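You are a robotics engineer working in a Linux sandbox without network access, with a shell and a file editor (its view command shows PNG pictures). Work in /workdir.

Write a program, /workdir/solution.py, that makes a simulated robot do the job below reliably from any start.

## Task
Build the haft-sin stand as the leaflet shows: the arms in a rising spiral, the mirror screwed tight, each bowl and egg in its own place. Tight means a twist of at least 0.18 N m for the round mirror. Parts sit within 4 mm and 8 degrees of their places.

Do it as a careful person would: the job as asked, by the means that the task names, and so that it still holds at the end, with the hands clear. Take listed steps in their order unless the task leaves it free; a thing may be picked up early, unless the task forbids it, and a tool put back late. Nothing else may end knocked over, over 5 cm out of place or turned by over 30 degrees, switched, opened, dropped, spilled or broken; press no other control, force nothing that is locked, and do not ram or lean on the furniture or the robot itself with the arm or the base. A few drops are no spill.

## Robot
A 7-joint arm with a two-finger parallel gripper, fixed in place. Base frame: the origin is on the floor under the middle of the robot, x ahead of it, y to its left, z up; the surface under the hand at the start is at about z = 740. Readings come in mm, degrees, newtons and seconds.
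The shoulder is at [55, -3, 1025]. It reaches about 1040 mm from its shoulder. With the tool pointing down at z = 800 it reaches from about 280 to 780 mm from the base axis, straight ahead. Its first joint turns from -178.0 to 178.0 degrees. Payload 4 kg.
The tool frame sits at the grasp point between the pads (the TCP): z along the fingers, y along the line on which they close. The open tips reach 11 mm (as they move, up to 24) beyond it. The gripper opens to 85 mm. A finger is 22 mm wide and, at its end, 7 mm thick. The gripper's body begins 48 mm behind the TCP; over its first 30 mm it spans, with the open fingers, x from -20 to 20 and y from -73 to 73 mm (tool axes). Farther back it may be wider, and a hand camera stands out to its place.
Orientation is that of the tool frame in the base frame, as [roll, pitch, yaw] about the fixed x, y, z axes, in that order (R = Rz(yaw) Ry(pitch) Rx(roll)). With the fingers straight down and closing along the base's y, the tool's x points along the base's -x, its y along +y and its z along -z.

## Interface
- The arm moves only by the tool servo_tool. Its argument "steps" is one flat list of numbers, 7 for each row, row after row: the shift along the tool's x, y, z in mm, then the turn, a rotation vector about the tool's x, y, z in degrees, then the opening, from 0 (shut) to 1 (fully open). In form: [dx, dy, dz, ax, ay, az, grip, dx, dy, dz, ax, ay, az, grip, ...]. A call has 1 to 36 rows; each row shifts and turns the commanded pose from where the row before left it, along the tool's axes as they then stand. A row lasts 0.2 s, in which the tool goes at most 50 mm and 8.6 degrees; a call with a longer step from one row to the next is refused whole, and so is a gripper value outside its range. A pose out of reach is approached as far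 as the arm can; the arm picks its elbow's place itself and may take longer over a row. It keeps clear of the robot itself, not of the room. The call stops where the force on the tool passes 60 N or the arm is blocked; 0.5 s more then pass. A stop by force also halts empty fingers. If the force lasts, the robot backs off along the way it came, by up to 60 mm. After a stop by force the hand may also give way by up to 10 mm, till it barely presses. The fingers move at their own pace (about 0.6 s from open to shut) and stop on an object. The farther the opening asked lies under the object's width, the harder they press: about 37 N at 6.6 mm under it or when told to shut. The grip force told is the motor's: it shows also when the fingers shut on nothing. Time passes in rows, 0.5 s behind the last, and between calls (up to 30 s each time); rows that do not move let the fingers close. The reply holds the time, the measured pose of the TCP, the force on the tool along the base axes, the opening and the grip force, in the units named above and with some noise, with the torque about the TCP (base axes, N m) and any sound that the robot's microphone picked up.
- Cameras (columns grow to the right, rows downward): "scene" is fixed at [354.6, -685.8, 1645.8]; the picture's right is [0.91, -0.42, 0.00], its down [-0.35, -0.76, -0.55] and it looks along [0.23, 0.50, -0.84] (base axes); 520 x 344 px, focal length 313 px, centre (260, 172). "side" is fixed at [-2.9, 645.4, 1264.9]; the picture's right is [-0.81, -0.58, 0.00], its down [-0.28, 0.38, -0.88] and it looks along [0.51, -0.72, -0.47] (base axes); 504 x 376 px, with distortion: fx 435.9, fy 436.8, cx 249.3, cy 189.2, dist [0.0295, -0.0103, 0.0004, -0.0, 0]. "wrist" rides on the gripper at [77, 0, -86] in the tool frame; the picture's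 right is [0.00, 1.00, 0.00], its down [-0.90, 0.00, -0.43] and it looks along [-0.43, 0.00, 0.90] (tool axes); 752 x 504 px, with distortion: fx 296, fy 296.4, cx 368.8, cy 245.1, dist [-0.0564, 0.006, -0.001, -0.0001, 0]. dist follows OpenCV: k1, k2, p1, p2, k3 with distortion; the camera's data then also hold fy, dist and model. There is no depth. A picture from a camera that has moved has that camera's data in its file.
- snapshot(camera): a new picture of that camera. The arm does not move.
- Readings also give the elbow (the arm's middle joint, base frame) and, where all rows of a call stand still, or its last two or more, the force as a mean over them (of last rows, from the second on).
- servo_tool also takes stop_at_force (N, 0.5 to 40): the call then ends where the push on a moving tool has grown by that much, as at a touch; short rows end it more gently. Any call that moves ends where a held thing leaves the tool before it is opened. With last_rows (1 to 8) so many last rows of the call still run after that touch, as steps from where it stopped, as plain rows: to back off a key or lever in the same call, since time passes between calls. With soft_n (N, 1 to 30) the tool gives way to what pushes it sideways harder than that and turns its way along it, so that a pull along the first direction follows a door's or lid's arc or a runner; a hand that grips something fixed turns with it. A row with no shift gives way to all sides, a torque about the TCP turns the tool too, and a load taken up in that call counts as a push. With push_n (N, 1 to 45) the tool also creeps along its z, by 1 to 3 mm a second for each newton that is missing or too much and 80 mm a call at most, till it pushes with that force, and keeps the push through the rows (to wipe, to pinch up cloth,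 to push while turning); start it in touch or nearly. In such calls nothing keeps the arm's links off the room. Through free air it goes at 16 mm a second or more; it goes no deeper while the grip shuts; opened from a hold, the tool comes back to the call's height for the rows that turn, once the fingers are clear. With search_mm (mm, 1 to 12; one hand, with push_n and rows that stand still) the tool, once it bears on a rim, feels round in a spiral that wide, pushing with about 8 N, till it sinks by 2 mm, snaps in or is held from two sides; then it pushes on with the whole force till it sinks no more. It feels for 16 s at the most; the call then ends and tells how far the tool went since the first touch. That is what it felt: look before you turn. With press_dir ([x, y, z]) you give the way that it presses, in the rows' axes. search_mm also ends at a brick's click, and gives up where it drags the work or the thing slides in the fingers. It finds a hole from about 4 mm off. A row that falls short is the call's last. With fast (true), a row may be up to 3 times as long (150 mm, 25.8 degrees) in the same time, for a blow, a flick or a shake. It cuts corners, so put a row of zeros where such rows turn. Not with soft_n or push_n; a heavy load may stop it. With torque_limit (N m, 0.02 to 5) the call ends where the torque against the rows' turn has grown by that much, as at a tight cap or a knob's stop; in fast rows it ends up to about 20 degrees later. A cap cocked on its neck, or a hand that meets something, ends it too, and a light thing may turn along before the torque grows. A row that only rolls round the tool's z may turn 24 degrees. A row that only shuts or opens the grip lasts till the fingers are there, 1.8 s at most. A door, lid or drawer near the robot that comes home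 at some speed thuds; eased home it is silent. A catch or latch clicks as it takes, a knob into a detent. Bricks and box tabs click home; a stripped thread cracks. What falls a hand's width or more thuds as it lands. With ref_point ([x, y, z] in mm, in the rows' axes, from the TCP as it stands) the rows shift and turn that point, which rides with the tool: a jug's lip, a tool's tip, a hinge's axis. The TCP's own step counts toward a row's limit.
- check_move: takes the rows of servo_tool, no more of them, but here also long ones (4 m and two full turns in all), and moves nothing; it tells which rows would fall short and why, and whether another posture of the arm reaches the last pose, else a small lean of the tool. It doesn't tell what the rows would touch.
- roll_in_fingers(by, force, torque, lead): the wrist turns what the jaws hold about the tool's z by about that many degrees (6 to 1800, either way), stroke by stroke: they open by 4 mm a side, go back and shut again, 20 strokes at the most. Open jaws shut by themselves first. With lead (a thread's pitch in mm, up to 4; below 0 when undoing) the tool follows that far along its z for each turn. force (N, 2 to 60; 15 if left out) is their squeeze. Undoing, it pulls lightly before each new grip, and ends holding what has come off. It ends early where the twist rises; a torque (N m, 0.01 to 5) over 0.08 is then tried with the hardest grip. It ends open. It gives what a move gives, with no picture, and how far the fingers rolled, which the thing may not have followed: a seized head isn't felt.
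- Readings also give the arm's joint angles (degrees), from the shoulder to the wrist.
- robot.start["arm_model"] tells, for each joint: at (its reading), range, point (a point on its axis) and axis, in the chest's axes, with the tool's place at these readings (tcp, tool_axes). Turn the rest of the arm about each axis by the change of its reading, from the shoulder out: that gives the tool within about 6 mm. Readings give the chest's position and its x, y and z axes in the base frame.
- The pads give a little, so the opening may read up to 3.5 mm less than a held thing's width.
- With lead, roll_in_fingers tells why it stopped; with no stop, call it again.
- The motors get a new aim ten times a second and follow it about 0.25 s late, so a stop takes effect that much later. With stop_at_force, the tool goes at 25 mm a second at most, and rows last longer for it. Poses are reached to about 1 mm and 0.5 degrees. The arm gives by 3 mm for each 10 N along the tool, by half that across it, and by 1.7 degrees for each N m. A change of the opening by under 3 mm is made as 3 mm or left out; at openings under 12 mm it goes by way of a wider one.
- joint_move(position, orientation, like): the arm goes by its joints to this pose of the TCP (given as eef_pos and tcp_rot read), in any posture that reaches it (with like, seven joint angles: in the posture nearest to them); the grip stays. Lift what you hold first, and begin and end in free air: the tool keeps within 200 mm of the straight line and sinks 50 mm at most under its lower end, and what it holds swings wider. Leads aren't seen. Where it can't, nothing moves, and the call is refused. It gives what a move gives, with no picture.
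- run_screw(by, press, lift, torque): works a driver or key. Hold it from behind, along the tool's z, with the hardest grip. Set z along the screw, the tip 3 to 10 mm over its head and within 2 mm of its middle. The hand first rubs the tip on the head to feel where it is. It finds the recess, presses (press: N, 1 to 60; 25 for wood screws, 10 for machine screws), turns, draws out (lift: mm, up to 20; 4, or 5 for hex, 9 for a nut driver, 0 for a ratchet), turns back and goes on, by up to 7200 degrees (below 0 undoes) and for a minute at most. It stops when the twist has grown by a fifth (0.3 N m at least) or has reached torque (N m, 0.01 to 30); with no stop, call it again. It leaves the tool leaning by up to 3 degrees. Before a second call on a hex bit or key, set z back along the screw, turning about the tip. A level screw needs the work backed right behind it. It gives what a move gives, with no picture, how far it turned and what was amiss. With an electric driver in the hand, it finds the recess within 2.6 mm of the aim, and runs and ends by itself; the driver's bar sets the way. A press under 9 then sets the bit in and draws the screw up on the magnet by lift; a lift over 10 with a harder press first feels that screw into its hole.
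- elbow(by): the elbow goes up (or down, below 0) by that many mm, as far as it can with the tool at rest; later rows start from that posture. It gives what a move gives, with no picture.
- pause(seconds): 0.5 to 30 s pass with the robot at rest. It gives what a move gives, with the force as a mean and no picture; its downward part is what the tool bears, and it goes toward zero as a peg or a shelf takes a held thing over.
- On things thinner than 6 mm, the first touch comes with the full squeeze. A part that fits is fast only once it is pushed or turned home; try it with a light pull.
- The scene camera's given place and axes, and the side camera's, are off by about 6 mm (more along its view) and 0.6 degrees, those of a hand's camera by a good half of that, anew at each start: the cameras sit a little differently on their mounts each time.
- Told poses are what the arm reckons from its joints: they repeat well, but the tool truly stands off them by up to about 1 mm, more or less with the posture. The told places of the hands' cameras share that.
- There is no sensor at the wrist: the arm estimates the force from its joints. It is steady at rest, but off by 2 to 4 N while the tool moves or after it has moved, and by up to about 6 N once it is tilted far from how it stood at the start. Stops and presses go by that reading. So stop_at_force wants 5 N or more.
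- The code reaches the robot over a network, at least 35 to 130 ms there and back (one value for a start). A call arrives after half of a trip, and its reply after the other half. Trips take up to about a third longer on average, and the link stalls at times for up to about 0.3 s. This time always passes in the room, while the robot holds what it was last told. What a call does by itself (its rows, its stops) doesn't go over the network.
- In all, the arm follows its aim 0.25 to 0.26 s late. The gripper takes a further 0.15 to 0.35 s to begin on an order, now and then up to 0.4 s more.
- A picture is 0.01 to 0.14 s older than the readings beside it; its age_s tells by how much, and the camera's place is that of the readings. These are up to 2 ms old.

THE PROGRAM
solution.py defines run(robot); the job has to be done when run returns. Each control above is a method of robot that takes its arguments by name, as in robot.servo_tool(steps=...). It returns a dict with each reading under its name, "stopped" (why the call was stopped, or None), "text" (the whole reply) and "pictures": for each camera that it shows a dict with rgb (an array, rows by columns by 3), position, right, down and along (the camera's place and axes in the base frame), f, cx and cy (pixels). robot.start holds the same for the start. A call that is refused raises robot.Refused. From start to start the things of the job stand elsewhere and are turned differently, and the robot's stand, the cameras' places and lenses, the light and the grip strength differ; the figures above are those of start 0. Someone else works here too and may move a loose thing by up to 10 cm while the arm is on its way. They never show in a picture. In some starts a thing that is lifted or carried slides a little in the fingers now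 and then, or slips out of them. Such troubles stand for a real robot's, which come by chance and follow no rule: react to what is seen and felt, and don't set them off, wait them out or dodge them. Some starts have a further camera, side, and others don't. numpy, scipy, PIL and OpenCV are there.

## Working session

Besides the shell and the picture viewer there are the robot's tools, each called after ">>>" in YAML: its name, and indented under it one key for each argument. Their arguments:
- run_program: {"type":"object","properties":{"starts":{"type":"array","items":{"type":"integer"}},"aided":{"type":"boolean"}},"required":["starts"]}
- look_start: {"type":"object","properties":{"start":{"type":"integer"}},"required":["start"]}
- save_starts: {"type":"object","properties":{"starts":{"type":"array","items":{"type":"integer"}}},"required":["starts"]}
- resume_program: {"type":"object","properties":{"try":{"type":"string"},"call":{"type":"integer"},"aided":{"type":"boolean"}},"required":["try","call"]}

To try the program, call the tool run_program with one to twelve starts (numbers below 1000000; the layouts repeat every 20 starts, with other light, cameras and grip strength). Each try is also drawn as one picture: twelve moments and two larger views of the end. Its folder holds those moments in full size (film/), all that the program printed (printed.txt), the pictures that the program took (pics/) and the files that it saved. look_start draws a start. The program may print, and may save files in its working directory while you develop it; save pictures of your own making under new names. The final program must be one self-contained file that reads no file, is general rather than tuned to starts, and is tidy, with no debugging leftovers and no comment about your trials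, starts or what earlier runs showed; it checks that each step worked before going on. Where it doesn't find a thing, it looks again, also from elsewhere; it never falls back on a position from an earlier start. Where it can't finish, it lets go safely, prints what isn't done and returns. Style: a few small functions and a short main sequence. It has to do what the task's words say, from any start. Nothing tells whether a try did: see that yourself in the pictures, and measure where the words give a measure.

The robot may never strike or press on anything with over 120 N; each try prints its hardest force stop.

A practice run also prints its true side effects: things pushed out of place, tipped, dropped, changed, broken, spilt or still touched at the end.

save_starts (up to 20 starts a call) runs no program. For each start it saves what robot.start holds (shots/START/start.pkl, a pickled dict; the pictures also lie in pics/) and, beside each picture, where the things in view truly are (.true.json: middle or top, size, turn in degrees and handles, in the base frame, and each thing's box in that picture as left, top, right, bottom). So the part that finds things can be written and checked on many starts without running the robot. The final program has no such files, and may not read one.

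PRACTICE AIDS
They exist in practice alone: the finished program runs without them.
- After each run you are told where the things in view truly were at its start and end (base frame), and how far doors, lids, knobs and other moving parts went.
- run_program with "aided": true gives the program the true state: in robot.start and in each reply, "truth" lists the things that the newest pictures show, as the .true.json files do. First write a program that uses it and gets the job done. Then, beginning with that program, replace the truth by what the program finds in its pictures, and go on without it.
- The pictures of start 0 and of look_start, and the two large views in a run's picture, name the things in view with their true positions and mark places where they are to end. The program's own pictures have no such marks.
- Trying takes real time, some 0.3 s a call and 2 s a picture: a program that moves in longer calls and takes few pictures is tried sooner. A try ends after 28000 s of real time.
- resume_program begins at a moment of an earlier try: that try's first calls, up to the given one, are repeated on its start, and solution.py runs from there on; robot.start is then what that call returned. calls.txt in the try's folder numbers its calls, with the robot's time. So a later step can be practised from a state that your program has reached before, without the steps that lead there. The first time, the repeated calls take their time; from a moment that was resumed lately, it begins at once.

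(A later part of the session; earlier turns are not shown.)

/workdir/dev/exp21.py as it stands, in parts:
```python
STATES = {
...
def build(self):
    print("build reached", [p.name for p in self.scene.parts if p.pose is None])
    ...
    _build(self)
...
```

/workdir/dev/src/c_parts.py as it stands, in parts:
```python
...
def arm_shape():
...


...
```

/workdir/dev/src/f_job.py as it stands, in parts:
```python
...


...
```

```bash
cd /workdir/dev; python - <<'E'
from ed import sub
sub('c_parts.py','Pinch(82, 8, 6, 47, 59), Pinch(0, 8, 6, 34, 46)','Pinch(82, 9, 5, 47, 59), Pinch(0, 9, 5, 34, 46)')
sub('f_job.py','apply(tool, points)])) < 2:','apply(tool, points)])) < 1:')
E
cat > w34.py <<'E'
from plan20 import *
def state(run,layout,placed,extra):
    b=scene_of(layout); sc=b.scene; eye=Eye0()
    near=[view(eye,f) for f in files(run)[13:20]]
    B=fit(near,BASE,sc.base.pose,reaches=(8,6,4,2.5,1.5,1.5),mount=True); print(xyyaw(B),six(eye.mount))
    sc.base.pose=B
    spots=extra.pop('spots',None) or [ARM.middle(a.pose) for a in sc.arms]
    for k in range(placed): sc.arms[k].pose=B@upright(0,0,36+14*k,k*360/7); sc.arms[k].placed=True
    return sc,dict(mount=eye.mount,spots=spots,tight=False,**extra)
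def pack(sc,d): return pickle.dumps(dict(parts=[(p.pose,p.placed) for p in [sc.base,*sc.arms,*sc.parts[7:]]],**d))
S={}
sc,d=state('043_start84',4,7,dict(opening=0,holding=7)); h=grasps(MIRROR)[0]; d['hold']=(h.tool,h.width,h.gap)
sc.mirror.pose=sc.base.pose@upright(0,0,155); S[896]=pack(sc,d)
d.update(opening=85,holding=None); S[907]=pack(sc,d)
arm=lambda x,y,yaw: upright(*(np.array([x,y])-44.2*unit(yaw)[:2]),746,yaw)
sc,d=state('043_start82',2,1,dict(opening=0,holding=None,spots=[ARM.middle(arm(104,771,-136)),ARM.middle(arm(191,680,-136))]))
for a,p in zip(sc.arms[1:],[(191,680,-136),(29,612,-136),(70,565,44),(116,521,-136),(-17,657,44),(146,724,44)]): a.pose=arm(*p)
S[363]=pack(sc,d)
s=open('exp21.py').read()
open('exp22.py','w').write("STATES = "+repr(S)+"\n"+s[s.index('MAXT'):].replace('not self.scene.bowls[-1].placed','not self.scene.arms[-1].placed and not self.scene.arms[1].placed'))
E
OMP_NUM_THREADS=1 python w34.py; tail -18 exp22.py; cd ..; dev/build.sh dev/exp22.py
```

```text
[608.54 -98.75 740.   170.79] [-2.46 -0.21 -0.77 -0.07 -0.15 -0.52]
[ 427.95  498.15  740.   -158.94] [ 2.47  2.72  3.56 -0.06 -0.22  0.47]
STATES = {896: b'\x80\x04\x95\x19\x13\x00\x00\x00\x00\x00\x00}\x94(\x8c\x05parts\x94]\x94(\x8c\x16numpy._core.multiarray\x94\x8c\x0c_reconstruct\x94\x93\x94\x8c\x05numpy\x94\x8c\x07ndarray\x94\x93\x94K\x00\x85\x94C\x01b\x94\x87\x94R\x94(K\x01K\x04K\x04\x86\x94h\x06\x8c\x05dtype\x94\x93\x94\x8c\x02f8\x94\x89\x88\x87\x94R\x94(K\x03\x8c\x01<\x94NNNJ\xff\xff\xff\xffJ\xff\xff\xff\xffK\x00t\x94b\x89C\x80Y9\xbc\xe7R\x96\xef\xbf\xd4\x94YpM~\xc4\xbf\x00\x00\x00\x00\x00\x00\x00\x00-\x97\x0c\x93Z\x04\x83@\xd4\x94YpM~\xc4?Y9\xbc\xe7R\x96\xef\xbf\x00\x00\x00\x00\x00\x00\x00\x00\x0f\xc7g:F\xb0X\xc0\x00\x00\x00\x00\x00\x00\x00\x00\x00\x00\x00\x00\x00\x00\x00\x00\x01\x00\x00\x00\x00\x00\xf0?\x00\x00\x00\x00\x00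 \x87@\x00\x00\x00\x00\x00\x00\x00\x00\x00\x00\x00\x00\x00\x00\x00\x00\x00\x00\x00\x00\x00\x00\x00\x00\x00\x00\x00\x00\x00\x00\xf0?\x94t\x94b\x89\x86\x94h\x05h\x08K\x00\x85\x94h\n\x87\x94R\x94(K\x01K\x04K\x04\x86\x94h\x12\x89C\x80Y9\xbc\xe7R\x96\xef\xbf\xd4\x94YpM~\xc4\xbf\x00\x00\x00\x00\x00\x00\x00\x00-\x97\x0c\x93Z\x04\x83@\xd4\x94YpM~\xc4?Y9\xbc\xe7R\x96\xef\xbf\x00\x00\x00\x00\x00\x00\x00\x00\x0f\xc7g:F\xb0X\xc0\x00\x00\x00\x00\x00\x00\x00\x00\x00\x00\x00\x00\x00\x00\x00\x00\x01\x00\x00\x00\x00\x00\xf0?\x00\x00\x00\x00\x00@\x88@\x00\x00\x00\x00\x00\x00\x00\x00\x00\x00\x00\x00\x00\x00\x00\x00\x00\x00\x00\x00\x00\x00\x00\x00\x00\x00\x00\x00\x00\x00\xf0?\x94t\x94b\x88\x86\x94h\x05h\x08K\x00\x85\x94h\n\x87\x94R\x94(K\x01K\x04K\x04\x86\x94h\x12\x89C\x80\xa0-\xe9\xeb+\xb3\xe7\xbf\xf3\xd7\x1dwc\x80\xe5?\x00\x00\x00\x00\x00\x00\x00\x00-\x97\x0c\x93Z\x04\x83@\xf3\xd7\x1dwc\x80\xe5\xbf\xa0-\xe9\xeb+\xb3\xe7\xbf\x00\x00\x00\x00\x00\x00\x00\x00\x0f\xc7g:F\xb0X\xc0\x00\x00\x00\x00\x00\x00\x00\x00\x00\x00\x00\x00\x00\x00\x00\x00\x01\x00\x00\x00\x00\x00\xf0?\x00\x00\x00\x00\x00\xb0\x88@\x00\x00\x00\x00\x00\x00\x00\x00\x00\x00\x00\x00\x00\x00\x00\x00\x00\x00\x00\x00\x00\x00\x00\x00\x00\x00\x00\x00\x00\x00\xf0?\x94t\x94b\x88\x86\x94h\x05h\x08K\x00\x85\x94h\n\x87\x94R\x94(K\x01K\x04K\x04\x86\x94h\x12\x89C\x80\x9d+\xf9)zE\xb0?\xfb\x19\x7f\x94o\xef\xef?\x00\x00\x00\x00\x00\x00\x00\x00-\x97\x0c\x93Z\x04\x83@\xfb\x19\x7f\x94o\xef\xef\xbf\x9c+\xf9)zE\xb0?\x00\x00\x00\x00\x00\x00\x00\x00\x0f\xc7g:F\xb0X\xc0\x00\x00\x00\x00\x00\x00\x00\x00\x00\x00\x00\x00\x00\x00\x00\x00\x01\x00\x00\x00\x00\x00\xf0?\x00\x00\x00\x00\x00 \x89@\x00\x00\x00\x00\x00\x00\x00\x00\x00\x00\x00\x00\x00\x00\x00\x00\x00\x00\x00\x00\x00\x00\x00\x00\x00\x00\x00\x00\x00\x00\xf0?\x94t\x94b\x88\x86\x94h\x05h\x08K\x00\x85\x94h\n\x87\x94R\x94(K\x01K\x04K\x04\x86\x94h\x12\x89C\x80\xfb\x02\xb5gt<\xea?\x0f\x81a\x966R\xe2?\x00\x00\x00\x00\x00\x00\x00\x00-\x97\x0c\x93Z\x04\x83@\x0f\x81a\x966R\xe2\xbf\xfb\x02\xb5gt<\xea?\x00\x00\x00\x00\x00\x00\x00\x00\x0f\xc7g:F\xb0X\xc0\x00\x00\x00\x00\x00\x00\x00\x00\x00\x00\x00\x00\x00\x00\x00\x00\x01\x00\x00\x00\x00\x00\xf0?\x00\x00\x00\x00\x00\x90\x89@\x00\x00\x00\x00\x00\x00\x00\x00\x00\x00\x00\x00\x00\x00\x00\x00\x00\x00\x00\x00\x00\x00\x00\x00\x00\x00\x00\x00\x00\x00\xf0?\x94t\x94b\x88\x86\x94h\x05h\x08K\x00\x85\x94h\n\x87\x94R\x94(K\x01K\x04K\x04\x86\x94h\x12\x89C\x80\xa8G\xd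6\xed\x98\xae\xee?\xf1\x14\xa8\xd6\xab-\xd2\xbf\x00\x00\x00\x00\x00\x00\x00\x00-\x97\x0c\x93Z\x04\x83@\xf0\x14\xa8\xd6\xab-\xd2?\xa8G\xd6\xed\x98\xae\xee?\x00\x00\x00\x00\x00\x00\x00\x00\x0f\xc7g:F\xb0X\xc0\x00\x00\x00\x00\x00\x00\x00\x00\x00\x00\x00\x00\x00\x00\x00\x00\x01\x00\x00\x00\x00\x00\xf0?\x00\x00\x00\x00\x00\x00\x8a@\x00\x00\x00\x00\x00\x00\x00\x00\x00\x00\x00\x00\x00\x00\x00\x00\x00\x00\x00\x00\x00\x00\x00\x00\x00\x00\x00\x00\x00\x00\xf0?\x94t\x94b\x88\x86\x94h\x05h\x08K\x00\x85\x94h\n\x87\x94R\x94(K\x01K\x04K\x04\x86\x94h\x12\x89C\x80\xa1\xcfz\xd3"\x0c\xd8?@\x96\xc8\xd3\xba\xa7\xed\xbf\x00\x00\x00\x00\x00\x00\x00\x00-\x97\x0c\x93Z\x04\x83@@\x96\xc8\xd3\xba\xa7\xed?\xa1\xcfz\xd3"\x0c\xd8?\x00\x00\x00\x00\x00\x00\x00\x00\x0f\xc7g:F\xb0X\xc0\x00\x00\x00\x00\x00\x00\x00\x00\x00\x00\x00\x00\x00\x00\x00\x00\x01\x00\x00\x00\x00\x00\xf0?\x00\x00\x00\x00\x00p\x8a@\x00\x00\x00\x00\x00\x00\x00\x00\x00\x00\x00\x00\x00\x00\x00\x00\x00\x00\x00\x00\x00\x00\x00\x00\x00\x00\x00\x00\x00\x00\xf0?\x94t\x94b\x88\x86\x94h\x05h\x08K\x00\x85\x94h\n\x87\x94R\x94(K\x01K\x04K\x04\x86\x94h\x12\x89C\x80\xe5\xe1\xc4a\x9e`\xdf\xbf\x0fm\xcb\x86\xe5\xe3\xeb\xbf\x00\x00\x00\x00\x00\x00\x00\x00-\x97\x0c\x93Z\x04\x83@\x0fm\xcb\x86\xe5\xe3\xeb?\xe5\xe1\xc4a\x9e`\xdf\xbf\x00\x00\x00\x00\x00\x00\x00\x00\x0f\xc7g:F\xb0X\xc0\x00\x00\x00\x00\x00\x00\x00\x00\x00\x00\x00\x00\x00\x00\x00\x00\x00\x00\x00\x00\x00\x00\xf0?\x00\x00\x00\x00\x00\xe0\x8a@\x00\x00\x00\x00\x00\x00\x00\x00\x00\x00\x00\x00\x00\x00\x00\x00\x00\x00\x00\x00\x00\x00\x00\x00\x00\x00\x00\x00\x00\x00\xf0?\x94t\x94b\x88\x86\x94h\x05h\x08K\x00\x85\x94h\n\x87\x94R\x94(K\x01K\x04K\x04\x86\x94h\x12\x89C\x80Y9\xbc\xe7R\x96\xef\xbf\xd4\x94YpM~\xc4\xbf\x00\x00\x00\x00\x00\x00\x00\x00-\x97\x0c\x93Z\x04\x83@\xd4\x94YpM~\xc4?Y9\xbc\xe7R\x96\xef\xbf\x00\x00\x00\x00\x00\x00\x00\x00\x0f\xc7g:F\xb0X\xc0\x00\x00\x00\x00\x00\x00\x00\x00\x00\x00\x00\x00\x00\x00\x00\x00\x01\x00\x00\x00\x00\x00\xf0?\x00\x00\x00\x00\x00\xf8\x8b@\x00\x00\x00\x00\x00\x00\x00\x00\x00\x00\x00\x00\x00\x00\x00\x00\x00\x00\x00\x00\x00\x00\x00\x00\x00\x00\x00\x00\x00\x00\xf0?\x94t\x94b\x89\x86\x94h\x05h\x08K\x00\x85\x94h\n\x87\x94R\x94(K\x01K\x04K\x04\x86\x94h\x12\x89C\x80\x00\x00\x00\x00\x00\x00\xf0?\x00\x00\x00\x00\x00\x00\x00\x00\x00\x00\x00\x00\x00\x00\x00\x00\x00\x00\x00\x00\x00\xe0~@\x00\x00\x00\x00\x00\x00\x00\x00\x00\x00\x00\x00\x00\x00\xf0?\x00\x00\x00\x00\x00\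x00\x00\x00\x00\x00\x00\x00\x00 z\xc0\x00\x00\x00\x00\x00\x00\x00\x00\x00\x00\x00\x00\x00\x00\x00\x00\x00\x00\x00\x00\x00\x00\xf0?\x00\x00\x00\x00\x00P\x87@\x00\x00\x00\x00\x00\x00\x00\x00\x00\x00\x00\x00\x00\x00\x00\x00\x00\x00\x00\x00\x00\x00\x00\x00\x00\x00\x00\x00\x00\x00\xf0?\x94t\x94b\x89\x86\x94h\x05h\x08K\x00\x85\x94h\n\x87\x94R\x94(K\x01K\x04K\x04\x86\x94h\x12\x89C\x80\x00\x00\x00\x00\x00\x00\xf0?\x00\x00\x00\x00\x00\x00\x00\x00\x00\x00\x00\x00\x00\x00\x00\x00\x00\x00\x00\x00\x00H\x82@\x00\x00\x00\x00\x00\x00\x00\x00\x00\x00\x00\x00\x00\x00\xf0?\x00\x00\x00\x00\x00\x00\x00\x00\x00\x00\x00\x00\x00\xf0t\xc0\x00\x00\x00\x00\x00\x00\x00\x00\x00\x00\x00\x00\x00\x00\x00\x00\x00\x00\x00\x00\x00\x00\xf0?\x00\x00\x00\x00\x00P\x87@\x00\x00\x00\x00\x00\x00\x00\x00\x00\x00\x00\x00\x00\x00\x00\x00\x00\x00\x00\x00\x00\x00\x00\x00\x00\x00\x00\x00\x00\x00\xf0?\x94t\x94b\x89\x86\x94h\x05h\x08K\x00\x85\x94h\n\x87\x94R\x94(K\x01K\x04K\x04\x86\x94h\x12\x89C\x80\x00\x00\x00\x00\x00\x00\xf0?\x00\x00\x00\x00\x00\x00\x00\x00\x00\x00\x00\x00\x00\x00\x00\x00\x00\x00\x00\x00\x00\x90y@\x00\x00\x00\x00\x00\x00\x00\x00\x00\x00\x00\x00\x00\x00\xf0?\x00\x00\x00\x00\x00\x00\x00\x00\x00\x00\x00\x00\x00\x90t\xc0\x00\x00\x00\x00\x00\x00\x00\x00\x00\x00\x00\x00\x00\x00\x00\x00\x00\x00\x00\x00\x00\x00\xf0?\x00\x00\x00\x00\x00P\x87@\x00\x00\x00\x00\x00\x00\x00\x00\x00\x00\x00\x00\x00\x00\x00\x00\x00\x00\x00\x00\x00\x00\x00\x00\x00\x00\x00\x00\x00\x00\xf0?\x94t\x94b\x89\x86\x94h\x05h\x08K\x00\x85\x94h\n\x87\x94R\x94(K\x01K\x04K\x04\x86\x94h\x12\x89C\x80\x00\x00\x00\x00\x00\x00\xf0?\x00\x00\x00\x00\x00\x00\x00\x00\x00\x00\x00\x00\x00\x00\x00\x00\x00\x00\x00\x00\x00\x18\x82@\x00\x00\x00\x00\x00\x00\x00\x00\x00\x00\x00\x00\x00\x00\xf0?\x00\x00\x00\x00\x00\x00\x00\x00\x00\x00\x00\x00\x00\xc0\x7f\xc0\x00\x00\x00\x00\x00\x00\x00\x00\x00\x00\x00\x00\x00\x00\x00\x00\x00\x00\x00\x00\x00\x00\xf0?\x00\x00\x00\x00\x00P\x87@\x00\x00\x00\x00\x00\x00\x00\x00\x00\x00\x00\x00\x00\x00\x00\x00\x00\x00\x00\x00\x00\x00\x00\x00\x00\x00\x00\x00\x00\x00\xf0?\x94t\x94b\x89\x86\x94h\x05h\x08K\x00\x85\x94h\n\x87\x94R\x94(K\x01K\x04K\x04\x86\x94h\x12\x89C\x80\x00\x00\x00\x00\x00\x00\xf0?\x00\x00\x00\x00\x00\x00\x00\x00\x00\x00\x00\x00\x00\x00\x00\x00\x00\x00\x00\x00\x00\xb0~@\x00\x00\x00\x00\x00\x00\x00\x00\x00\x00\x00\x00\x00\x00\xf0?\x00\x00\x00\x00\x00\x00\x00\x00\x00\x00\x00\x00\x00\x90\x7f\xc0\x00\x00\x00\x00\x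00\x00\x00\x00\x00\x00\x00\x00\x00\x00\x00\x00\x00\x00\x00\x00\x00\x00\xf0?\x00\x00\x00\x00\x00P\x87@\x00\x00\x00\x00\x00\x00\x00\x00\x00\x00\x00\x00\x00\x00\x00\x00\x00\x00\x00\x00\x00\x00\x00\x00\x00\x00\x00\x00\x00\x00\xf0?\x94t\x94b\x89\x86\x94h\x05h\x08K\x00\x85\x94h\n\x87\x94R\x94(K\x01K\x04K\x04\x86\x94h\x12\x89C\x80\x00\x00\x00\x00\x00\x00\xf0?\x00\x00\x00\x00\x00\x00\x00\x00\x00\x00\x00\x00\x00\x00\x00\x00\x00\x00\x00\x00\x000\x82@\x00\x00\x00\x00\x00\x00\x00\x00\x00\x00\x00\x00\x00\x00\xf0?\x00\x00\x00\x00\x00\x00\x00\x00\x00\x00\x00\x00\x00Pz\xc0\x00\x00\x00\x00\x00\x00\x00\x00\x00\x00\x00\x00\x00\x00\x00\x00\x00\x00\x00\x00\x00\x00\xf0?\x00\x00\x00\x00\x00P\x87@\x00\x00\x00\x00\x00\x00\x00\x00\x00\x00\x00\x00\x00\x00\x00\x00\x00\x00\x00\x00\x00\x00\x00\x00\x00\x00\x00\x00\x00\x00\xf0?\x94t\x94b\x89\x86\x94h\x05h\x08K\x00\x85\x94h\n\x87\x94R\x94(K\x01K\x04K\x04\x86\x94h\x12\x89C\x80\x00\x00\x00\x00\x00\x00\xf0?\x00\x00\x00\x00\x00\x00\x00\x00\x00\x00\x00\x00\x00\x00\x00\x00\x00\x00\x00\x00\x00\x10\x7f@\x00\x00\x00\x00\x00\x00\x00\x00\x00\x00\x00\x00\x00\x00\xf0?\x00\x00\x00\x00\x00\x00\x00\x00\x00\x00\x00\x00\x00\xc0t\xc0\x00\x00\x00\x00\x00\x00\x00\x00\x00\x00\x00\x00\x00\x00\x00\x00\x00\x00\x00\x00\x00\x00\xf0?\x00\x00\x00\x00\x00P\x87@\x00\x00\x00\x00\x00\x00\x00\x00\x00\x00\x00\x00\x00\x00\x00\x00\x00\x00\x00\x00\x00\x00\x00\x00\x00\x00\x00\x00\x00\x00\xf0?\x94t\x94b\x89\x86\x94h\x05h\x08K\x00\x85\x94h\n\x87\x94R\x94(K\x01K\x04K\x04\x86\x94h\x12\x89C\x80g\x05\xbfx\x02\xfb\xef?\'\xdc\xf7\xc9X\xde\xa1?\x00\x00\x00\x00\x00\x00\x00\x00\xf4B%\xba\xed\x9et@\'\xdc\xf7\xc9X\xde\xa1\xbfg\x05\xbfx\x02\xfb\xef?\x00\x00\x00\x00\x00\x00\x00\x00\x8e\xe11<\xce\xbc\x7f\xc0\x00\x00\x00\x00\x00\x00\x00\x00\x00\x00\x00\x00\x00\x00\x00\x00\x00\x00\x00\x00\x00\x00\xf0?\x00\x00\x00\x00\x00P\x87@\x00\x00\x00\x00\x00\x00\x00\x00\x00\x00\x00\x00\x00\x00\x00\x00\x00\x00\x00\x00\x00\x00\x00\x00\x00\x00\x00\x00\x00\x00\xf0?\x94t\x94b\x89\x86\x94h\x05h\x08K\x00\x85\x94h\n\x87\x94R\x94(K\x01K\x04K\x04\x86\x94h\x12\x89C\x80g\x05\xbfx\x02\xfb\xef?\'\xdc\xf7\xc9X\xde\xa1?\x00\x00\x00\x00\x00\x00\x00\x00\xc6\xaa#\xb1\x90\xe5t@\'\xdc\xf7\xc9X\xde\xa1\xbfg\x05\xbfx\x02\xfb\xef?\x00\x00\x00\x00\x00\x00\x00\x00x\xaf\xdc\xdf\t\xd6w\xc0\x00\x00\x00\x00\x00\x00\x00\x00\x00\x00\x00\x00\x00\x00\x00\x00\x00\x00\x00\x00\x00\x00\xf0?\x00\x00\x00\x00\x00P\x87@\x00\x00\x00\x00\x00\x00\x00\x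00\x00\x00\x00\x00\x00\x00\x00\x00\x00\x00\x00\x00\x00\x00\x00\x00\x00\x00\x00\x00\x00\x00\xf0?\x94t\x94b\x89\x86\x94h\x05h\x08K\x00\x85\x94h\n\x87\x94R\x94(K\x01K\x04K\x04\x86\x94h\x12\x89C\x80g\x05\xbfx\x02\xfb\xef?\'\xdc\xf7\xc9X\xde\xa1?\x00\x00\x00\x00\x00\x00\x00\x00\xcd\nV\xf2b\xc2t@\'\xdc\xf7\xc9X\xde\xa1\xbfg\x05\xbfx\x02\xfb\xef?\x00\x00\x00\x00\x00\x00\x00\x00\xa20\xb8\xadl\xc5{\xc0\x00\x00\x00\x00\x00\x00\x00\x00\x00\x00\x00\x00\x00\x00\x00\x00\x00\x00\x00\x00\x00\x00\xf0?\x00\x00\x00\x00\x00P\x87@\x00\x00\x00\x00\x00\x00\x00\x00\x00\x00\x00\x00\x00\x00\x00\x00\x00\x00\x00\x00\x00\x00\x00\x00\x00\x00\x00\x00\x00\x00\xf0?\x94t\x94b\x89\x86\x94h\x05h\x08K\x00\x85\x94h\n\x87\x94R\x94(K\x01K\x04K\x04\x86\x94h\x12\x89C\x80g\x05\xbfx\x02\xfb\xef?\'\xdc\xf7\xc9X\xde\xa1?\x00\x00\x00\x00\x00\x00\x00\x00~\x9a\xb7bM\tu@\'\xdc\xf7\xc9X\xde\xa1\xbfg\x05\xbfx\x02\xfb\xef?\x00\x00\x00\x00\x00\x00\x00\x00\xcb\xce\xc4\x90\xa9\xd6s\xc0\x00\x00\x00\x00\x00\x00\x00\x00\x00\x00\x00\x00\x00\x00\x00\x00\x00\x00\x00\x00\x00\x00\xf0?\x00\x00\x00\x00\x00P\x87@\x00\x00\x00\x00\x00\x00\x00\x00\x00\x00\x00\x00\x00\x00\x00\x00\x00\x00\x00\x00\x00\x00\x00\x00\x00\x00\x00\x00\x00\x00\xf0?\x94t\x94b\x89\x86\x94e\x8c\x05mount\x94h\x05h\x08K\x00\x85\x94h\n\x87\x94R\x94(K\x01K\x04K\x04\x86\x94h\x12\x89C\x80w\x9d\x18\x7f\xa1\xff\xef?8\xe4\xd9\xa6j\xbb\x82?\x86\xb1\xa5P\x19\xd4d\xbf\x9c\xdf\xa5\xb0\x0e\xa5\x03\xc0\xf0A\x82\xca\xda\xb9\x82\xbf\xd7\xbd\xbf\xde\xa6\xff\xef?\xfc\xc1\xbf\x15\x11YS?\xcfwm\xeb?\xd9\xca\xbf\x84\xb6B"\x86\xead?\xbe\xcai\xbbU\xf7R\xbf\x16\xb0X\xc2\xf7\xff\xef?\xc7\xf7\x1b\xfa^\x9f\xe8\xbf\x00\x00\x00\x00\x00\x00\x00\x00\x00\x00\x00\x00\x00\x00\x00\x00\x00\x00\x00\x00\x00\x00\x00\x00\x00\x00\x00\x00\x00\x00\xf0?\x94t\x94b\x8c\x05spots\x94]\x94(h\x05h\x08K\x00\x85\x94h\n\x87\x94R\x94(K\x01K\x04K\x04\x86\x94h\x12\x89C\x80\x8a\xaf\xf5\x97\xc0\xfe\xef\xbf\x08\xdd\x89+\x0b\xdf\x91?\x00\x00\x00\x00\x00\x00\x00\x006`\x8es2sx@\x08\xdd\x89+\x0b\xdf\x91\xbf\x8a\xaf\xf5\x97\xc0\xfe\xef\xbf\x00\x00\x00\x00\x00\x00\x00\x00\xc8\x9d5\xc8U\xc0q@\x00\x00\x00\x00\x00\x00\x00\x00\x00\x00\x00\x00\x00\x00\x00\x00\x00\x00\x00\x00\x00\x00\xf0?\x00\x00\x00\x00\x00\x98\x87@\x00\x00\x00\x00\x00\x00\x00\x00\x00\x00\x00\x00\x00\x00\x00\x00\x00\x00\x00\x00\x00\x00\x00\x00\x00\x00\x00\x00\x00\x00\xf0?\x94t\x94bh\x05h\x08K\x00\x85\x94h\n\x87\x94R\x94(K\x01K\x04K\x04\x86\x94h\x12\x89C\x80\x8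a\xaf\xf5\x97\xc0\xfe\xef?\x1e\xdd\x89+\x0b\xdf\x91\xbf\x00\x00\x00\x00\x00\x00\x00\x00\xca\x9fq\x8c\xcd<x@\x1e\xdd\x89+\x0b\xdf\x91?\x8a\xaf\xf5\x97\xc0\xfe\xef?\x00\x00\x00\x00\x00\x00\x00\x00n\xc4\x94oT\x7fk@\x00\x00\x00\x00\x00\x00\x00\x00\x00\x00\x00\x00\x00\x00\x00\x00\x00\x00\x00\x00\x00\x00\xf0?\x00\x00\x00\x00\x00\x98\x87@\x00\x00\x00\x00\x00\x00\x00\x00\x00\x00\x00\x00\x00\x00\x00\x00\x00\x00\x00\x00\x00\x00\x00\x00\x00\x00\x00\x00\x00\x00\xf0?\x94t\x94bh\x05h\x08K\x00\x85\x94h\n\x87\x94R\x94(K\x01K\x04K\x04\x86\x94h\x12\x89C\x80\x8a\xaf\xf5\x97\xc0\xfe\xef\xbf\x08\xdd\x89+\x0b\xdf\x91?\x00\x00\x00\x00\x00\x00\x00\x006`\x8es2\x93x@\x08\xdd\x89+\x0b\xdf\x91\xbf\x8a\xaf\xf5\x97\xc0\xfe\xef\xbf\x00\x00\x00\x00\x00\x00\x00\x00\x92;k\x90\xab\xa0c@\x00\x00\x00\x00\x00\x00\x00\x00\x00\x00\x00\x00\x00\x00\x00\x00\x00\x00\x00\x00\x00\x00\xf0?\x00\x00\x00\x00\x00\x98\x87@\x00\x00\x00\x00\x00\x00\x00\x00\x00\x00\x00\x00\x00\x00\x00\x00\x00\x00\x00\x00\x00\x00\x00\x00\x00\x00\x00\x00\x00\x00\xf0?\x94t\x94bh\x05h\x08K\x00\x85\x94h\n\x87\x94R\x94(K\x01K\x04K\x04\x86\x94h\x12\x89C\x80\x8a\xaf\xf5\x97\xc0\xfe\xef?\x1e\xdd\x89+\x0b\xdf\x91\xbf\x00\x00\x00\x00\x00\x00\x00\x00\xca\x9fq\x8c\xcd\x0cx@\x1e\xdd\x89+\x0b\xdf\x91?\x8a\xaf\xf5\x97\xc0\xfe\xef?\x00\x00\x00\x00\x00\x00\x00\x007b\xca7\xaa\xafu@\x00\x00\x00\x00\x00\x00\x00\x00\x00\x00\x00\x00\x00\x00\x00\x00\x00\x00\x00\x00\x00\x00\xf0?\x00\x00\x00\x00\x00\x98\x87@\x00\x00\x00\x00\x00\x00\x00\x00\x00\x00\x00\x00\x00\x00\x00\x00\x00\x00\x00\x00\x00\x00\x00\x00\x00\x00\x00\x00\x00\x00\xf0?\x94t\x94bh\x05h\x08K\x00\x85\x94h\n\x87\x94R\x94(K\x01K\x04K\x04\x86\x94h\x12\x89C\x80\x8a\xaf\xf5\x97\xc0\xfe\xef\xbf\x08\xdd\x89+\x0b\xdf\x91?\x00\x00\x00\x00\x00\x00\x00\x00\x1b0\xc79\x99I\x81@\x08\xdd\x89+\x0b\xdf\x91\xbf\x8a\xaf\xf5\x97\xc0\xfe\xef\xbf\x00\x00\x00\x00\x00\x00\x00\x00\xc8\x9d5\xc8U\xe0u@\x00\x00\x00\x00\x00\x00\x00\x00\x00\x00\x00\x00\x00\x00\x00\x00\x00\x00\x00\x00\x00\x00\xf0?\x00\x00\x00\x00\x00\x98\x87@\x00\x00\x00\x00\x00\x00\x00\x00\x00\x00\x00\x00\x00\x00\x00\x00\x00\x00\x00\x00\x00\x00\x00\x00\x00\x00\x00\x00\x00\x00\xf0?\x94t\x94bh\x05h\x08K\x00\x85\x94h\n\x8<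 truncated 16966 characters >\x98\x87@\x00\x00\x00\x00\x00\x00\x00\x00\x00\x00\x00\x00\x00\x00\x00\x00\x00\x00\x00\x00\x00\x00\x00\x00\x00\x00\x00\x00\x00\x00\xf0?\x94t\x94bh\x05h\x08K\x00\x85\x94h\n\x87\x94R\x94(K\x01K\x04K\x04\x86\x94h\x12\x89C\x80\x8a\xaf\xf5\x97\xc0\xfe\xef\xbf\x08\xdd\x89+\x0b\xdf\x91?\x00\x00\x00\x00\x00\x00\x00\x00\x1b0\xc79\x99a\x81@\x08\xdd\x89+\x0b\xdf\x91\xbf\x8a\xaf\xf5\x97\xc0\xfe\xef\xbf\x00\x00\x00\x00\x00\x00\x00\x00\x92;k\x90\xab\x00l@\x00\x00\x00\x00\x00\x00\x00\x00\x00\x00\x00\x00\x00\x00\x00\x00\x00\x00\x00\x00\x00\x00\xf0?\x00\x00\x00\x00\x00\x98\x87@\x00\x00\x00\x00\x00\x00\x00\x00\x00\x00\x00\x00\x00\x00\x00\x00\x00\x00\x00\x00\x00\x00\x00\x00\x00\x00\x00\x00\x00\x00\xf0?\x94t\x94be\x8c\x05tight\x94\x89\x8c\x07opening\x94KU\x8c\x07holding\x94N\x8c\x04hold\x94h\x05h\x08K\x00\x85\x94h\n\x87\x94R\x94(K\x01K\x04K\x04\x86\x94h\x12\x89C\x80\x00\x00\x00\x00\x00\x00\xf0?\x00\x00\x00\x00\x00\x00\x00\x00\x00\x00\x00\x00\x00\x00\x00\x00\x00\x00\x00\x00\x00\x00\x00\x00\x00\x00\x00\x00\x00\x00\x00\x00\x00\x00\x00\x00\x00\x00\xf0\xbf\x07\\\x143&\xa6\xa1\xbc\xea\xe8\xa0\xbe\xfd\xf9\xe4<\x00\x00\x00\x00\x00\x00\x00\x00\x07\\\x143&\xa6\xa1<\x00\x00\x00\x00\x00\x00\xf0\xbf\xceC\xee\x1c \x02@@\x00\x00\x00\x00\x00\x00\x00\x00\x00\x00\x00\x00\x00\x00\x00\x00\x00\x00\x00\x00\x00\x00\x00\x00\x00\x00\x00\x00\x00\x00\xf0?\x94t\x94bK\x1cK0\x87\x94u.', 363: b'\x80\x04\x95K\x0f\x00\x00\x00\x00\x00\x00}\x94(\x8c\x05parts\x94]\x94(\x8c\x16numpy._core.multiarray\x94\x8c\x0c_reconstruct\x94\x93\x94\x8c\x05numpy\x94\x8c\x07ndarray\x94\x93\x94K\x00\x85\x94C\x01b\x94\x87\x94R\x94(K\x01K\x04K\x04\x86\x94h\x06\x8c\x05dtype\x94\x93\x94\x8c\x02f8\x94\x89\x88\x87\x94R\x94(K\x03\x8c\x01<\x94NNNJ\xff\xff\xff\xffJ\xff\xff\xff\xffK\x00t\x94b\x89C\x80;*\x1bb\xa5\xdc\xed\xbf-\x8a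]\xf6`\x00\xd7?\x00\x00\x00\x00\x00\x00\x00\x00\xecNQ\x12G\xbfz@,\x8a]\xf6`\x00\xd7\xbf;*\x1bb\xa5\xdc\xed\xbf\x00\x00\x00\x00\x00\x00\x00\x00\xb7\x94\xd4ez"\x7f@\x00\x00\x00\x00\x00\x00\x00\x00\x00\x00\x00\x00\x00\x00\x00\x00\x00\x00\x00\x00\x00\x00\xf0?\x00\x00\x00\x00\x00 \x87@\x00\x00\x00\x00\x00\x00\x00\x00\x00\x00\x00\x00\x00\x00\x00\x00\x00\x00\x00\x00\x00\x00\x00\x00\x00\x00\x00\x00\x00\x00\xf0?\x94t\x94b\x89\x86\x94h\x05h\x08K\x00\x85\x94h\n\x87\x94R\x94(K\x01K\x04K\x04\x86\x94h\x12\x89C\x80;*\x1bb\xa5\xdc\xed\xbf-\x8a]\xf6`\x00\xd7?\x00\x00\x00\x00\x00\x00\x00\x00\xecNQ\x12G\xbfz@,\x8a]\xf6`\x00\xd7\xbf;*\x1bb\xa5\xdc\xed\xbf\x00\x00\x00\x00\x00\x00\x00\x00\xb7\x94\xd4ez"\x7f@\x00\x00\x00\x00\x00\x00\x00\x00\x00\x00\x00\x00\x00\x00\x00\x00\x00\x00\x00\x00\x00\x00\xf0?\x00\x00\x00\x00\x00@\x88@\x00\x00\x00\x00\x00\x00\x00\x00\x00\x00\x00\x00\x00\x00\x00\x00\x00\x00\x00\x00\x00\x00\x00\x00\x00\x00\x00\x00\x00\x00\xf0?\x94t\x94b\x88\x86\x94h\x05h\x08K\x00\x85\x94h\n\x87\x94R\x94(K\x01K\x04K\x04\x86\x94h\x12\x89C\x80:M\xa5\xe6\xd4\x04\xe7\xbf\x0fs\xe00\xa4:\xe6?\x00\x00\x00\x00\x00\x00\x00\x00"W\x9f(o\xd9k@\x0fs\xe00\xa4:\xe6\xbf:M\xa5\xe6\xd4\x04\xe7\xbf\x00\x00\x00\x00\x00\x00\x00\x80\xc4IO\x96\xa15\x86@\x00\x00\x00\x00\x00\x00\x00\x80\x00\x00\x00\x00\x00\x00\x00\x00\x00\x00\x00\x00\x00\x00\xf0?\x00\x00\x00\x00\x00P\x87@\x00\x00\x00\x00\x00\x00\x00\x00\x00\x00\x00\x00\x00\x00\x00\x00\x00\x00\x00\x00\x00\x00\x00\x00\x00\x00\x00\x00\x00\x00\xf0?\x94t\x94b\x89\x86\x94h\x05h\x08K\x00\x85\x94h\n\x87\x94R\x94(K\x01K\x04K\x04\x86\x94h\x12\x89C\x80:M\xa5\xe6\xd4\x04\xe7\xbf\x0fs\xe00\xa4:\xe6?\x00\x00\x00\x00\x00\x00\x00\x00\x88\\}\xa2\xbceN@\x0fs\xe00\xa4:\xe6\xbf:M\xa5\xe6\xd4\x04\xe7\xbf\x00\x00\x00\x00\x00\x00\x00\x80\xc4IO\x96\xa1\x15\x84@\x00\x00\x00\x00\x00\x00\x00\x80\x00\x00\x00\x00\x00\x00\x00\x00\x00\x00\x00\x00\x00\x00\xf0?\x00\x00\x00\x00\x00P\x87@\x00\x00\x00\x00\x00\x00\x00\x00\x00\x00\x00\x00\x00\x00\x00\x00\x00\x00\x00\x00\x00\x00\x00\x00\x00\x00\x00\x00\x00\x00\xf0?\x94t\x94b\x89\x86\x94h\x05h\x08K\x00\x85\x94h\n\x87\x94R\x94(K\x01K\x04K\x04\x86\x94h\x12\x89C\x80:M\xa5\xe6\xd4\x04\xe7?\x10s\xe00\xa4:\xe6\xbf\x00\x00\x00\x00\x00\x00\x00\x00x\xa3\x82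]C\x1aC@\x10s\xe00\xa4:\xe6?:M\xa5\xe6\xd4\x04\xe7?\x00\x00\x00\x00\x00\x00\x00\x00<\xb6\xb0i^\xb2\x80@\x00\x00\x00\x00\x00\x00\x00\x00\x00\x00\x00\x00\x00\x00\x00\x00\x00\x00\x00\x00\x00\x00\xf0?\x00\x00\x00\x00\x00P\x87@\x00\x00\x00\x00\x00\x00\x00\x00\x00\x00\x00\x00\x00\x00\x00\x00\x00\x00\x00\x00\x00\x00\x00\x00\x00\x00\x00\x00\x00\x00\xf0?\x94t\x94b\x89\x86\x94h\x05h\x08K\x00\x85\x94h\n\x87\x94R\x94(K\x01K\x04K\x04\x86\x94h\x12\x89C\x80:M\xa5\xe6\xd4\x04\xe7\xbf\x0fs\xe00\xa4:\xe6?\x00\x00\x00\x00\x00\x00\x00\x00"W\x9f(oyb@\x0fs\xe00\xa4:\xe6\xbf:M\xa5\xe6\xd4\x04\xe7\xbf\x00\x00\x00\x00\x00\x00\x00\x80\xc4IO\x96\xa1=\x81@\x00\x00\x00\x00\x00\x00\x00\x80\x00\x00\x00\x00\x00\x00\x00\x00\x00\x00\x00\x00\x00\x00\xf0?\x00\x00\x00\x00\x00P\x87@\x00\x00\x00\x00\x00\x00\x00\x00\x00\x00\x00\x00\x00\x00\x00\x00\x00\x00\x00\x00\x00\x00\x00\x00\x00\x00\x00\x00\x00\x00\xf0?\x94t\x94b\x89\x86\x94h\x05h\x08K\x00\x85\x94h\n\x87\x94R\x94(K\x01K\x04K\x04\x86\x94h\x12\x89C\x80:M\xa5\xe6\xd4\x04\xe7?\x10s\xe00\xa4:\xe6\xbf\x00\x00\x00\x00\x00\x00\x00\x00\x88\\}\xa2\xbceH\xc0\x10s\xe00\xa4:\xe6?:M\xa5\xe6\xd4\x04\xe7?\x00\x00\x00\x00\x00\x00\x00\x00<\xb6\xb0i^\x92\x83@\x00\x00\x00\x00\x00\x00\x00\x00\x00\x00\x00\x00\x00\x00\x00\x00\x00\x00\x00\x00\x00\x00\xf0?\x00\x00\x00\x00\x00P\x87@\x00\x00\x00\x00\x00\x00\x00\x00\x00\x00\x00\x00\x00\x00\x00\x00\x00\x00\x00\x00\x00\x00\x00\x00\x00\x00\x00\x00\x00\x00\xf0?\x94t\x94b\x89\x86\x94h\x05h\x08K\x00\x85\x94h\n\x87\x94R\x94(K\x01K\x04K\x04\x86\x94h\x12\x89C\x80:M\xa5\xe6\xd4\x04\xe7?\x10s\xe00\xa4:\xe6\xbf\x00\x00\x00\x00\x00\x00\x00\x00\xbcQ\xc1\xae!\x8d\\@\x10s\xe00\xa4:\xe6?:M\xa5\xe6\xd4\x04\xe7?\x00\x00\x00\x00\x00\x00\x00\x00<\xb6\xb0i^\xaa\x85@\x00\x00\x00\x00\x00\x00\x00\x00\x00\x00\x00\x00\x00\x00\x00\x00\x00\x00\x00\x00\x00\x00\xf0?\x00\x00\x00\x00\x00P\x87@\x00\x00\x00\x00\x00\x00\x00\x00\x00\x00\x00\x00\x00\x00\x00\x00\x00\x00\x00\x00\x00\x00\x00\x00\x00\x00\x00\x00\x00\x00\xf0?\x94t\x94b\x89\x86\x94h\x05h\x08K\x00\x85\x94h\n\x87\x94R\x94(K\x01K\x04K\x04\x86\x94h\x12\x89C\x808M\xa5\xe6\xd4\x04\xe7\xbf\x12s\xe00\xa4:\xe6\xbf\x00\x00\x00\x00\x00\x00\x00\x00\xbf\xd8\x96I\xa64\x80@\x12s\xe00\xa4:\xe6?8M\xa5\xe6\xd4\x04\xe7\xbf\x00\x00\x00\x00\x00\x00\x00\x00\x18\x8a\x9d(\x8b0[@\x00\x00\x00\x00\x00\x00\x00\x00\x00\x00\x00\x00\x00\x00\x00\x00\x00\x00\x00\x00\x00\x00\xf0?\x00\x00\x00\x00\x00P\x87@\x00\x00\x00\x00\x00\x00\x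00\x00\x00\x00\x00\x00\x00\x00\x00\x00\x00\x00\x00\x00\x00\x00\x00\x00\x00\x00\x00\x00\x00\x00\xf0?\x94t\x94b\x89\x86\x94h\x05h\x08K\x00\x85\x94h\n\x87\x94R\x94(K\x01K\x04K\x04\x86\x94h\x12\x89C\x80\x00\x00\x00\x00\x00\x00\xf0?\x00\x00\x00\x00\x00\x00\x00\x00\x00\x00\x00\x00\x00\x00\x00\x00\x00\x00\x00\x00\x00\xe0\x80@\x00\x00\x00\x00\x00\x00\x00\x00\x00\x00\x00\x00\x00\x00\xf0?\x00\x00\x00\x00\x00\x00\x00\x00\x00\x00\x00\x00\x00`j@\x00\x00\x00\x00\x00\x00\x00\x00\x00\x00\x00\x00\x00\x00\x00\x00\x00\x00\x00\x00\x00\x00\xf0?\x00\x00\x00\x00\x00P\x87@\x00\x00\x00\x00\x00\x00\x00\x00\x00\x00\x00\x00\x00\x00\x00\x00\x00\x00\x00\x00\x00\x00\x00\x00\x00\x00\x00\x00\x00\x00\xf0?\x94t\x94b\x89\x86\x94h\x05h\x08K\x00\x85\x94h\n\x87\x94R\x94(K\x01K\x04K\x04\x86\x94h\x12\x89C\x80\x00\x00\x00\x00\x00\x00\xf0?\x00\x00\x00\x00\x00\x00\x00\x00\x00\x00\x00\x00\x00\x00\x00\x00\x00\x00\x00\x00\x00\xe0\x80@\x00\x00\x00\x00\x00\x00\x00\x00\x00\x00\x00\x00\x00\x00\xf0?\x00\x00\x00\x00\x00\x00\x00\x00\x00\x00\x00\x00\x00\xf0t@\x00\x00\x00\x00\x00\x00\x00\x00\x00\x00\x00\x00\x00\x00\x00\x00\x00\x00\x00\x00\x00\x00\xf0?\x00\x00\x00\x00\x00P\x87@\x00\x00\x00\x00\x00\x00\x00\x00\x00\x00\x00\x00\x00\x00\x00\x00\x00\x00\x00\x00\x00\x00\x00\x00\x00\x00\x00\x00\x00\x00\xf0?\x94t\x94b\x89\x86\x94h\x05h\x08K\x00\x85\x94h\n\x87\x94R\x94(K\x01K\x04K\x04\x86\x94h\x12\x89C\x80\x00\x00\x00\x00\x00\x00\xf0?\x00\x00\x00\x00\x00\x00\x00\x00\x00\x00\x00\x00\x00\x00\x00\x00\x00\x00\x00\x00\x00\x10z@\x00\x00\x00\x00\x00\x00\x00\x00\x00\x00\x00\x00\x00\x00\xf0?\x00\x00\x00\x00\x00\x00\x00\x00\x00\x00\x00\x00\x00 j@\x00\x00\x00\x00\x00\x00\x00\x00\x00\x00\x00\x00\x00\x00\x00\x00\x00\x00\x00\x00\x00\x00\xf0?\x00\x00\x00\x00\x00P\x87@\x00\x00\x00\x00\x00\x00\x00\x00\x00\x00\x00\x00\x00\x00\x00\x00\x00\x00\x00\x00\x00\x00\x00\x00\x00\x00\x00\x00\x00\x00\xf0?\x94t\x94b\x89\x86\x94h\x05h\x08K\x00\x85\x94h\n\x87\x94R\x94(K\x01K\x04K\x04\x86\x94h\x12\x89C\x80\x00\x00\x00\x00\x00\x00\xf0?\x00\x00\x00\x00\x00\x00\x00\x00\x00\x00\x00\x00\x00\x00\x00\x00\x00\x00\x00\x00\x00\xb8\x84@\x00\x00\x00\x00\x00\x00\x00\x00\x00\x00\x00\x00\x00\x00\xf0?\x00\x00\x00\x00\x00\x00\x00\x00\x00\x00\x00\x00\x00\xc0j@\x00\x00\x00\x00\x00\x00\x00\x00\x00\x00\x00\x00\x00\x00\x00\x00\x00\x00\x00\x00\x00\x00\xf0?\x00\x00\x00\x00\x00P\x87@\x00\x00\x00\x00\x00\x00\x00\x00\x00\x00\x00\x00\x00\x00\x00\x00\x00\x00\x00\x00\x00\x00\x00\x00\x0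0\x00\x00\x00\x00\x00\xf0?\x94t\x94b\x89\x86\x94h\x05h\x08K\x00\x85\x94h\n\x87\x94R\x94(K\x01K\x04K\x04\x86\x94h\x12\x89C\x80\x00\x00\x00\x00\x00\x00\xf0?\x00\x00\x00\x00\x00\x00\x00\x00\x00\x00\x00\x00\x00\x00\x00\x00\x00\x00\x00\x00\x00\xd0\x82@\x00\x00\x00\x00\x00\x00\x00\x00\x00\x00\x00\x00\x00\x00\xf0?\x00\x00\x00\x00\x00\x00\x00\x00\x00\x00\x00\x00\x00\xe0b@\x00\x00\x00\x00\x00\x00\x00\x00\x00\x00\x00\x00\x00\x00\x00\x00\x00\x00\x00\x00\x00\x00\xf0?\x00\x00\x00\x00\x00P\x87@\x00\x00\x00\x00\x00\x00\x00\x00\x00\x00\x00\x00\x00\x00\x00\x00\x00\x00\x00\x00\x00\x00\x00\x00\x00\x00\x00\x00\x00\x00\xf0?\x94t\x94b\x89\x86\x94h\x05h\x08K\x00\x85\x94h\n\x87\x94R\x94(K\x01K\x04K\x04\x86\x94h\x12\x89C\x80\x00\x00\x00\x00\x00\x00\xf0?\x00\x00\x00\x00\x00\x00\x00\x00\x00\x00\x00\x00\x00\x00\x00\x00\x00\x00\x00\x00\x00\xd0\x82@\x00\x00\x00\x00\x00\x00\x00\x00\x00\x00\x00\x00\x00\x00\xf0?\x00\x00\x00\x00\x00\x00\x00\x00\x00\x00\x00\x00\x00 q@\x00\x00\x00\x00\x00\x00\x00\x00\x00\x00\x00\x00\x00\x00\x00\x00\x00\x00\x00\x00\x00\x00\xf0?\x00\x00\x00\x00\x00P\x87@\x00\x00\x00\x00\x00\x00\x00\x00\x00\x00\x00\x00\x00\x00\x00\x00\x00\x00\x00\x00\x00\x00\x00\x00\x00\x00\x00\x00\x00\x00\xf0?\x94t\x94b\x89\x86\x94h\x05h\x08K\x00\x85\x94h\n\x87\x94R\x94(K\x01K\x04K\x04\x86\x94h\x12\x89C\x80\x00\x00\x00\x00\x00\x00\xf0?\x00\x00\x00\x00\x00\x00\x00\x00\x00\x00\x00\x00\x00\x00\x00\x00\x00\x00\x00\x00\x00\xe0}@\x00\x00\x00\x00\x00\x00\x00\x00\x00\x00\x00\x00\x00\x00\xf0?\x00\x00\x00\x00\x00\x00\x00\x00\x00\x00\x00\x00\x00\x00q@\x00\x00\x00\x00\x00\x00\x00\x00\x00\x00\x00\x00\x00\x00\x00\x00\x00\x00\x00\x00\x00\x00\xf0?\x00\x00\x00\x00\x00P\x87@\x00\x00\x00\x00\x00\x00\x00\x00\x00\x00\x00\x00\x00\x00\x00\x00\x00\x00\x00\x00\x00\x00\x00\x00\x00\x00\x00\x00\x00\x00\xf0?\x94t\x94b\x89\x86\x94h\x05h\x08K\x00\x85\x94h\n\x87\x94R\x94(K\x01K\x04K\x04\x86\x94h\x12\x89C\x80\x11s\xe00\xa4:\xe6?9M\xa5\xe6\xd4\x04\xe7\xbf\x00\x00\x00\x00\x00\x00\x00\x00\x06b\x19\xe9\xac\x0f\x7f@9M\xa5\xe6\xd4\x04\xe7?\x11s\xe00\xa4:\xe6?\x00\x00\x00\x00\x00\x00\x00\x00\x98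,-\xef\xea\x86=@\x00\x00\x00\x00\x00\x00\x00\x00\x00\x00\x00\x00\x00\x00\x00\x00\x00\x00\x00\x00\x00\x00\xf0?\x00\x00\x00\x00\x00P\x87@\x00\x00\x00\x00\x00\x00\x00\x00\x00\x00\x00\x00\x00\x00\x00\x00\x00\x00\x00\x00\x00\x00\x00\x00\x00\x00\x00\x00\x00\x00\xf0?\x94t\x94b\x89\x86\x94h\x05h\x08K\x00\x85\x94h\n\x87\x94R\x94(K\x01K\x04K\x04\x86\x94h\x12\x89C\x80\x11s\xe00\xa4:\xe6?9M\xa5\xe6\xd4\x04\xe7\xbf\x00\x00\x00\x00\x00\x00\x00\x00\xb2\n\x1dO\xbb_y@9M\xa5\xe6\xd4\x04\xe7?\x11s\xe00\xa4:\xe6?\x00\x00\x00\x00\x00\x00\x00\x00\xdf\x1c\x19\x00\xafY]@\x00\x00\x00\x00\x00\x00\x00\x00\x00\x00\x00\x00\x00\x00\x00\x00\x00\x00\x00\x00\x00\x00\xf0?\x00\x00\x00\x00\x00P\x87@\x00\x00\x00\x00\x00\x00\x00\x00\x00\x00\x00\x00\x00\x00\x00\x00\x00\x00\x00\x00\x00\x00\x00\x00\x00\x00\x00\x00\x00\x00\xf0?\x94t\x94b\x89\x86\x94h\x05h\x08K\x00\x85\x94h\n\x87\x94R\x94(K\x01K\x04K\x04\x86\x94h\x12\x89C\x80\x11s\xe00\xa4:\xe6?9M\xa5\xe6\xd4\x04\xe7\xbf\x00\x00\x00\x00\x00\x00\x00\x00\xb2a~\x81\xd34|@9M\xa5\xe6\xd4\x04\xe7?\x11s\xe00\xa4:\xe6?\x00\x00\x00\x00\x00\x00\x00\x00<\xa4\n0\xd2hR@\x00\x00\x00\x00\x00\x00\x00\x00\x00\x00\x00\x00\x00\x00\x00\x00\x00\x00\x00\x00\x00\x00\xf0?\x00\x00\x00\x00\x00P\x87@\x00\x00\x00\x00\x00\x00\x00\x00\x00\x00\x00\x00\x00\x00\x00\x00\x00\x00\x00\x00\x00\x00\x00\x00\x00\x00\x00\x00\x00\x00\xf0?\x94t\x94b\x89\x86\x94h\x05h\x08K\x00\x85\x94h\n\x87\x94R\x94(K\x01K\x04K\x04\x86\x94h\x12\x89C\x80\x11s\xe00\xa4:\xe6?9M\xa5\xe6\xd4\x04\xe7\xbf\x00\x00\x00\x00\x00\x00\x00\x00\naH\xb2 \x7fv@9M\xa5\xe6\xd4\x04\xe7?\x11s\xe00\xa4:\xe6?\x00\x00\x00\x00\x00\x00\x00\x004\xabD\x8c\x80;d@\x00\x00\x00\x00\x00\x00\x00\x00\x00\x00\x00\x00\x00\x00\x00\x00\x00\x00\x00\x00\x00\x00\xf0?\x00\x00\x00\x00\x00P\x87@\x00\x00\x00\x00\x00\x00\x00\x00\x00\x00\x00\x00\x00\x00\x00\x00\x00\x00\x00\x00\x00\x00\x00\x00\x00\x00\x00\x00\x00\x00\xf0?\x94t\x94b\x89\x86\x94e\x8c\x05mount\x94h\x05h\x08K\x00\x85\x94h\n\x87\x94R\x94(K\x01K\x04K\x04\x86\x94h\x12\x89C\x80\xa1h\xd8\x08\xa8\xff\xef?[\x04\x18\xcb\xab\xf5\x80\xbf\xb7\xc35F.\x07p\xbf92W\x00\xbf\xcc\x03@}\xcd\xd2X\xdf\xf7\x80?\xfa\x104\xd8\xb6\xff\xef?T\x81\x85\xc8\xaaUQ?\xcd\xcevNE\xbb\x05@\x99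]\x1bo\xb3\xfbo?|\x89\xa7\x08w\xddQ\xbf\x96=\x1e\xc5\xee\xff\xef?7S$ \xdeq\x0c@\x00\x00\x00\x00\x00\x00\x00\x00\x00\x00\x00\x00\x00\x00\x00\x00\x00\x00\x00\x00\x00\x00\x00\x00\x00\x00\x00\x00\x00\x00\xf0?\x94t\x94b\x8c\x05spots\x94]\x94(h\x05h\x08K\x00\x85\x94h\n\x87\x94R\x94(K\x01K\x04K\x04\x86\x94h\x12\x89C\x80:M\xa5\xe6\xd4\x04\xe7\xbf\x0fs\xe00\xa4:\xe6?\x00\x00\x00\x00\x00\x00\x00\x00R&\xc3\xcb>7Z@\x0fs\xe00\xa4:\xe6\xbf:M\xa5\xe6\xd4\x04\xe7\xbf\x00\x00\x00\x00\x00\x00\x00\x00\xef\xdcA1\xab\x1e\x88@\x00\x00\x00\x00\x00\x00\x00\x00\x00\x00\x00\x00\x00\x00\x00\x00\x00\x00\x00\x00\x00\x00\xf0?\x00\x00\x00\x00\x00\x98\x87@\x00\x00\x00\x00\x00\x00\x00\x00\x00\x00\x00\x00\x00\x00\x00\x00\x00\x00\x00\x00\x00\x00\x00\x00\x00\x00\x00\x00\x00\x00\xf0?\x94t\x94bh\x05h\x08K\x00\x85\x94h\n\x87\x94R\x94(K\x01K\x04K\x04\x86\x94h\x12\x89C\x80:M\xa5\xe6\xd4\x04\xe7\xbf\x0fs\xe00\xa4:\xe6?\x00\x00\x00\x00\x00\x00\x00\x00)\x93\xe1e\x9f\xfbg@\x0fs\xe00\xa4:\xe6\xbf:M\xa5\xe6\xd4\x04\xe7\xbf\x00\x00\x00\x00\x00\x00\x00\x00\xef\xdcA1\xabF\x85@\x00\x00\x00\x00\x00\x00\x00\x00\x00\x00\x00\x00\x00\x00\x00\x00\x00\x00\x00\x00\x00\x00\xf0?\x00\x00\x00\x00\x00\x98\x87@\x00\x00\x00\x00\x00\x00\x00\x00\x00\x00\x00\x00\x00\x00\x00\x00\x00\x00\x00\x00\x00\x00\x00\x00\x00\x00\x00\x00\x00\x00\xf0?\x94t\x94be\x8c\x05tight\x94\x89\x8c\x07opening\x94K\x00\x8c\x07holding\x94Nu.'}
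MAXT, ROUNDS = 4, 6
_start = debug_start
def debug_start(b):
    global RESUME
    RESUME = STATES[min(STATES, key=lambda k: abs(k - b.hand.reply["time_s"]))]
    _start(b)
_build = Builder.build
def build(self):
    print("build reached", [p.name for p in self.scene.parts if p.pose is None])
    if all(p.pose is not None for p in self.scene.parts) and not self.scene.arms[-1].placed and not self.scene.arms[1].placed: raise SystemExit_()
    _build(self)
class SystemExit_(Exception): pass
Builder.build = build
_run = run
def run(robot):
    try: _run(robot)
    except SystemExit_: pass
1406 solution.py
```

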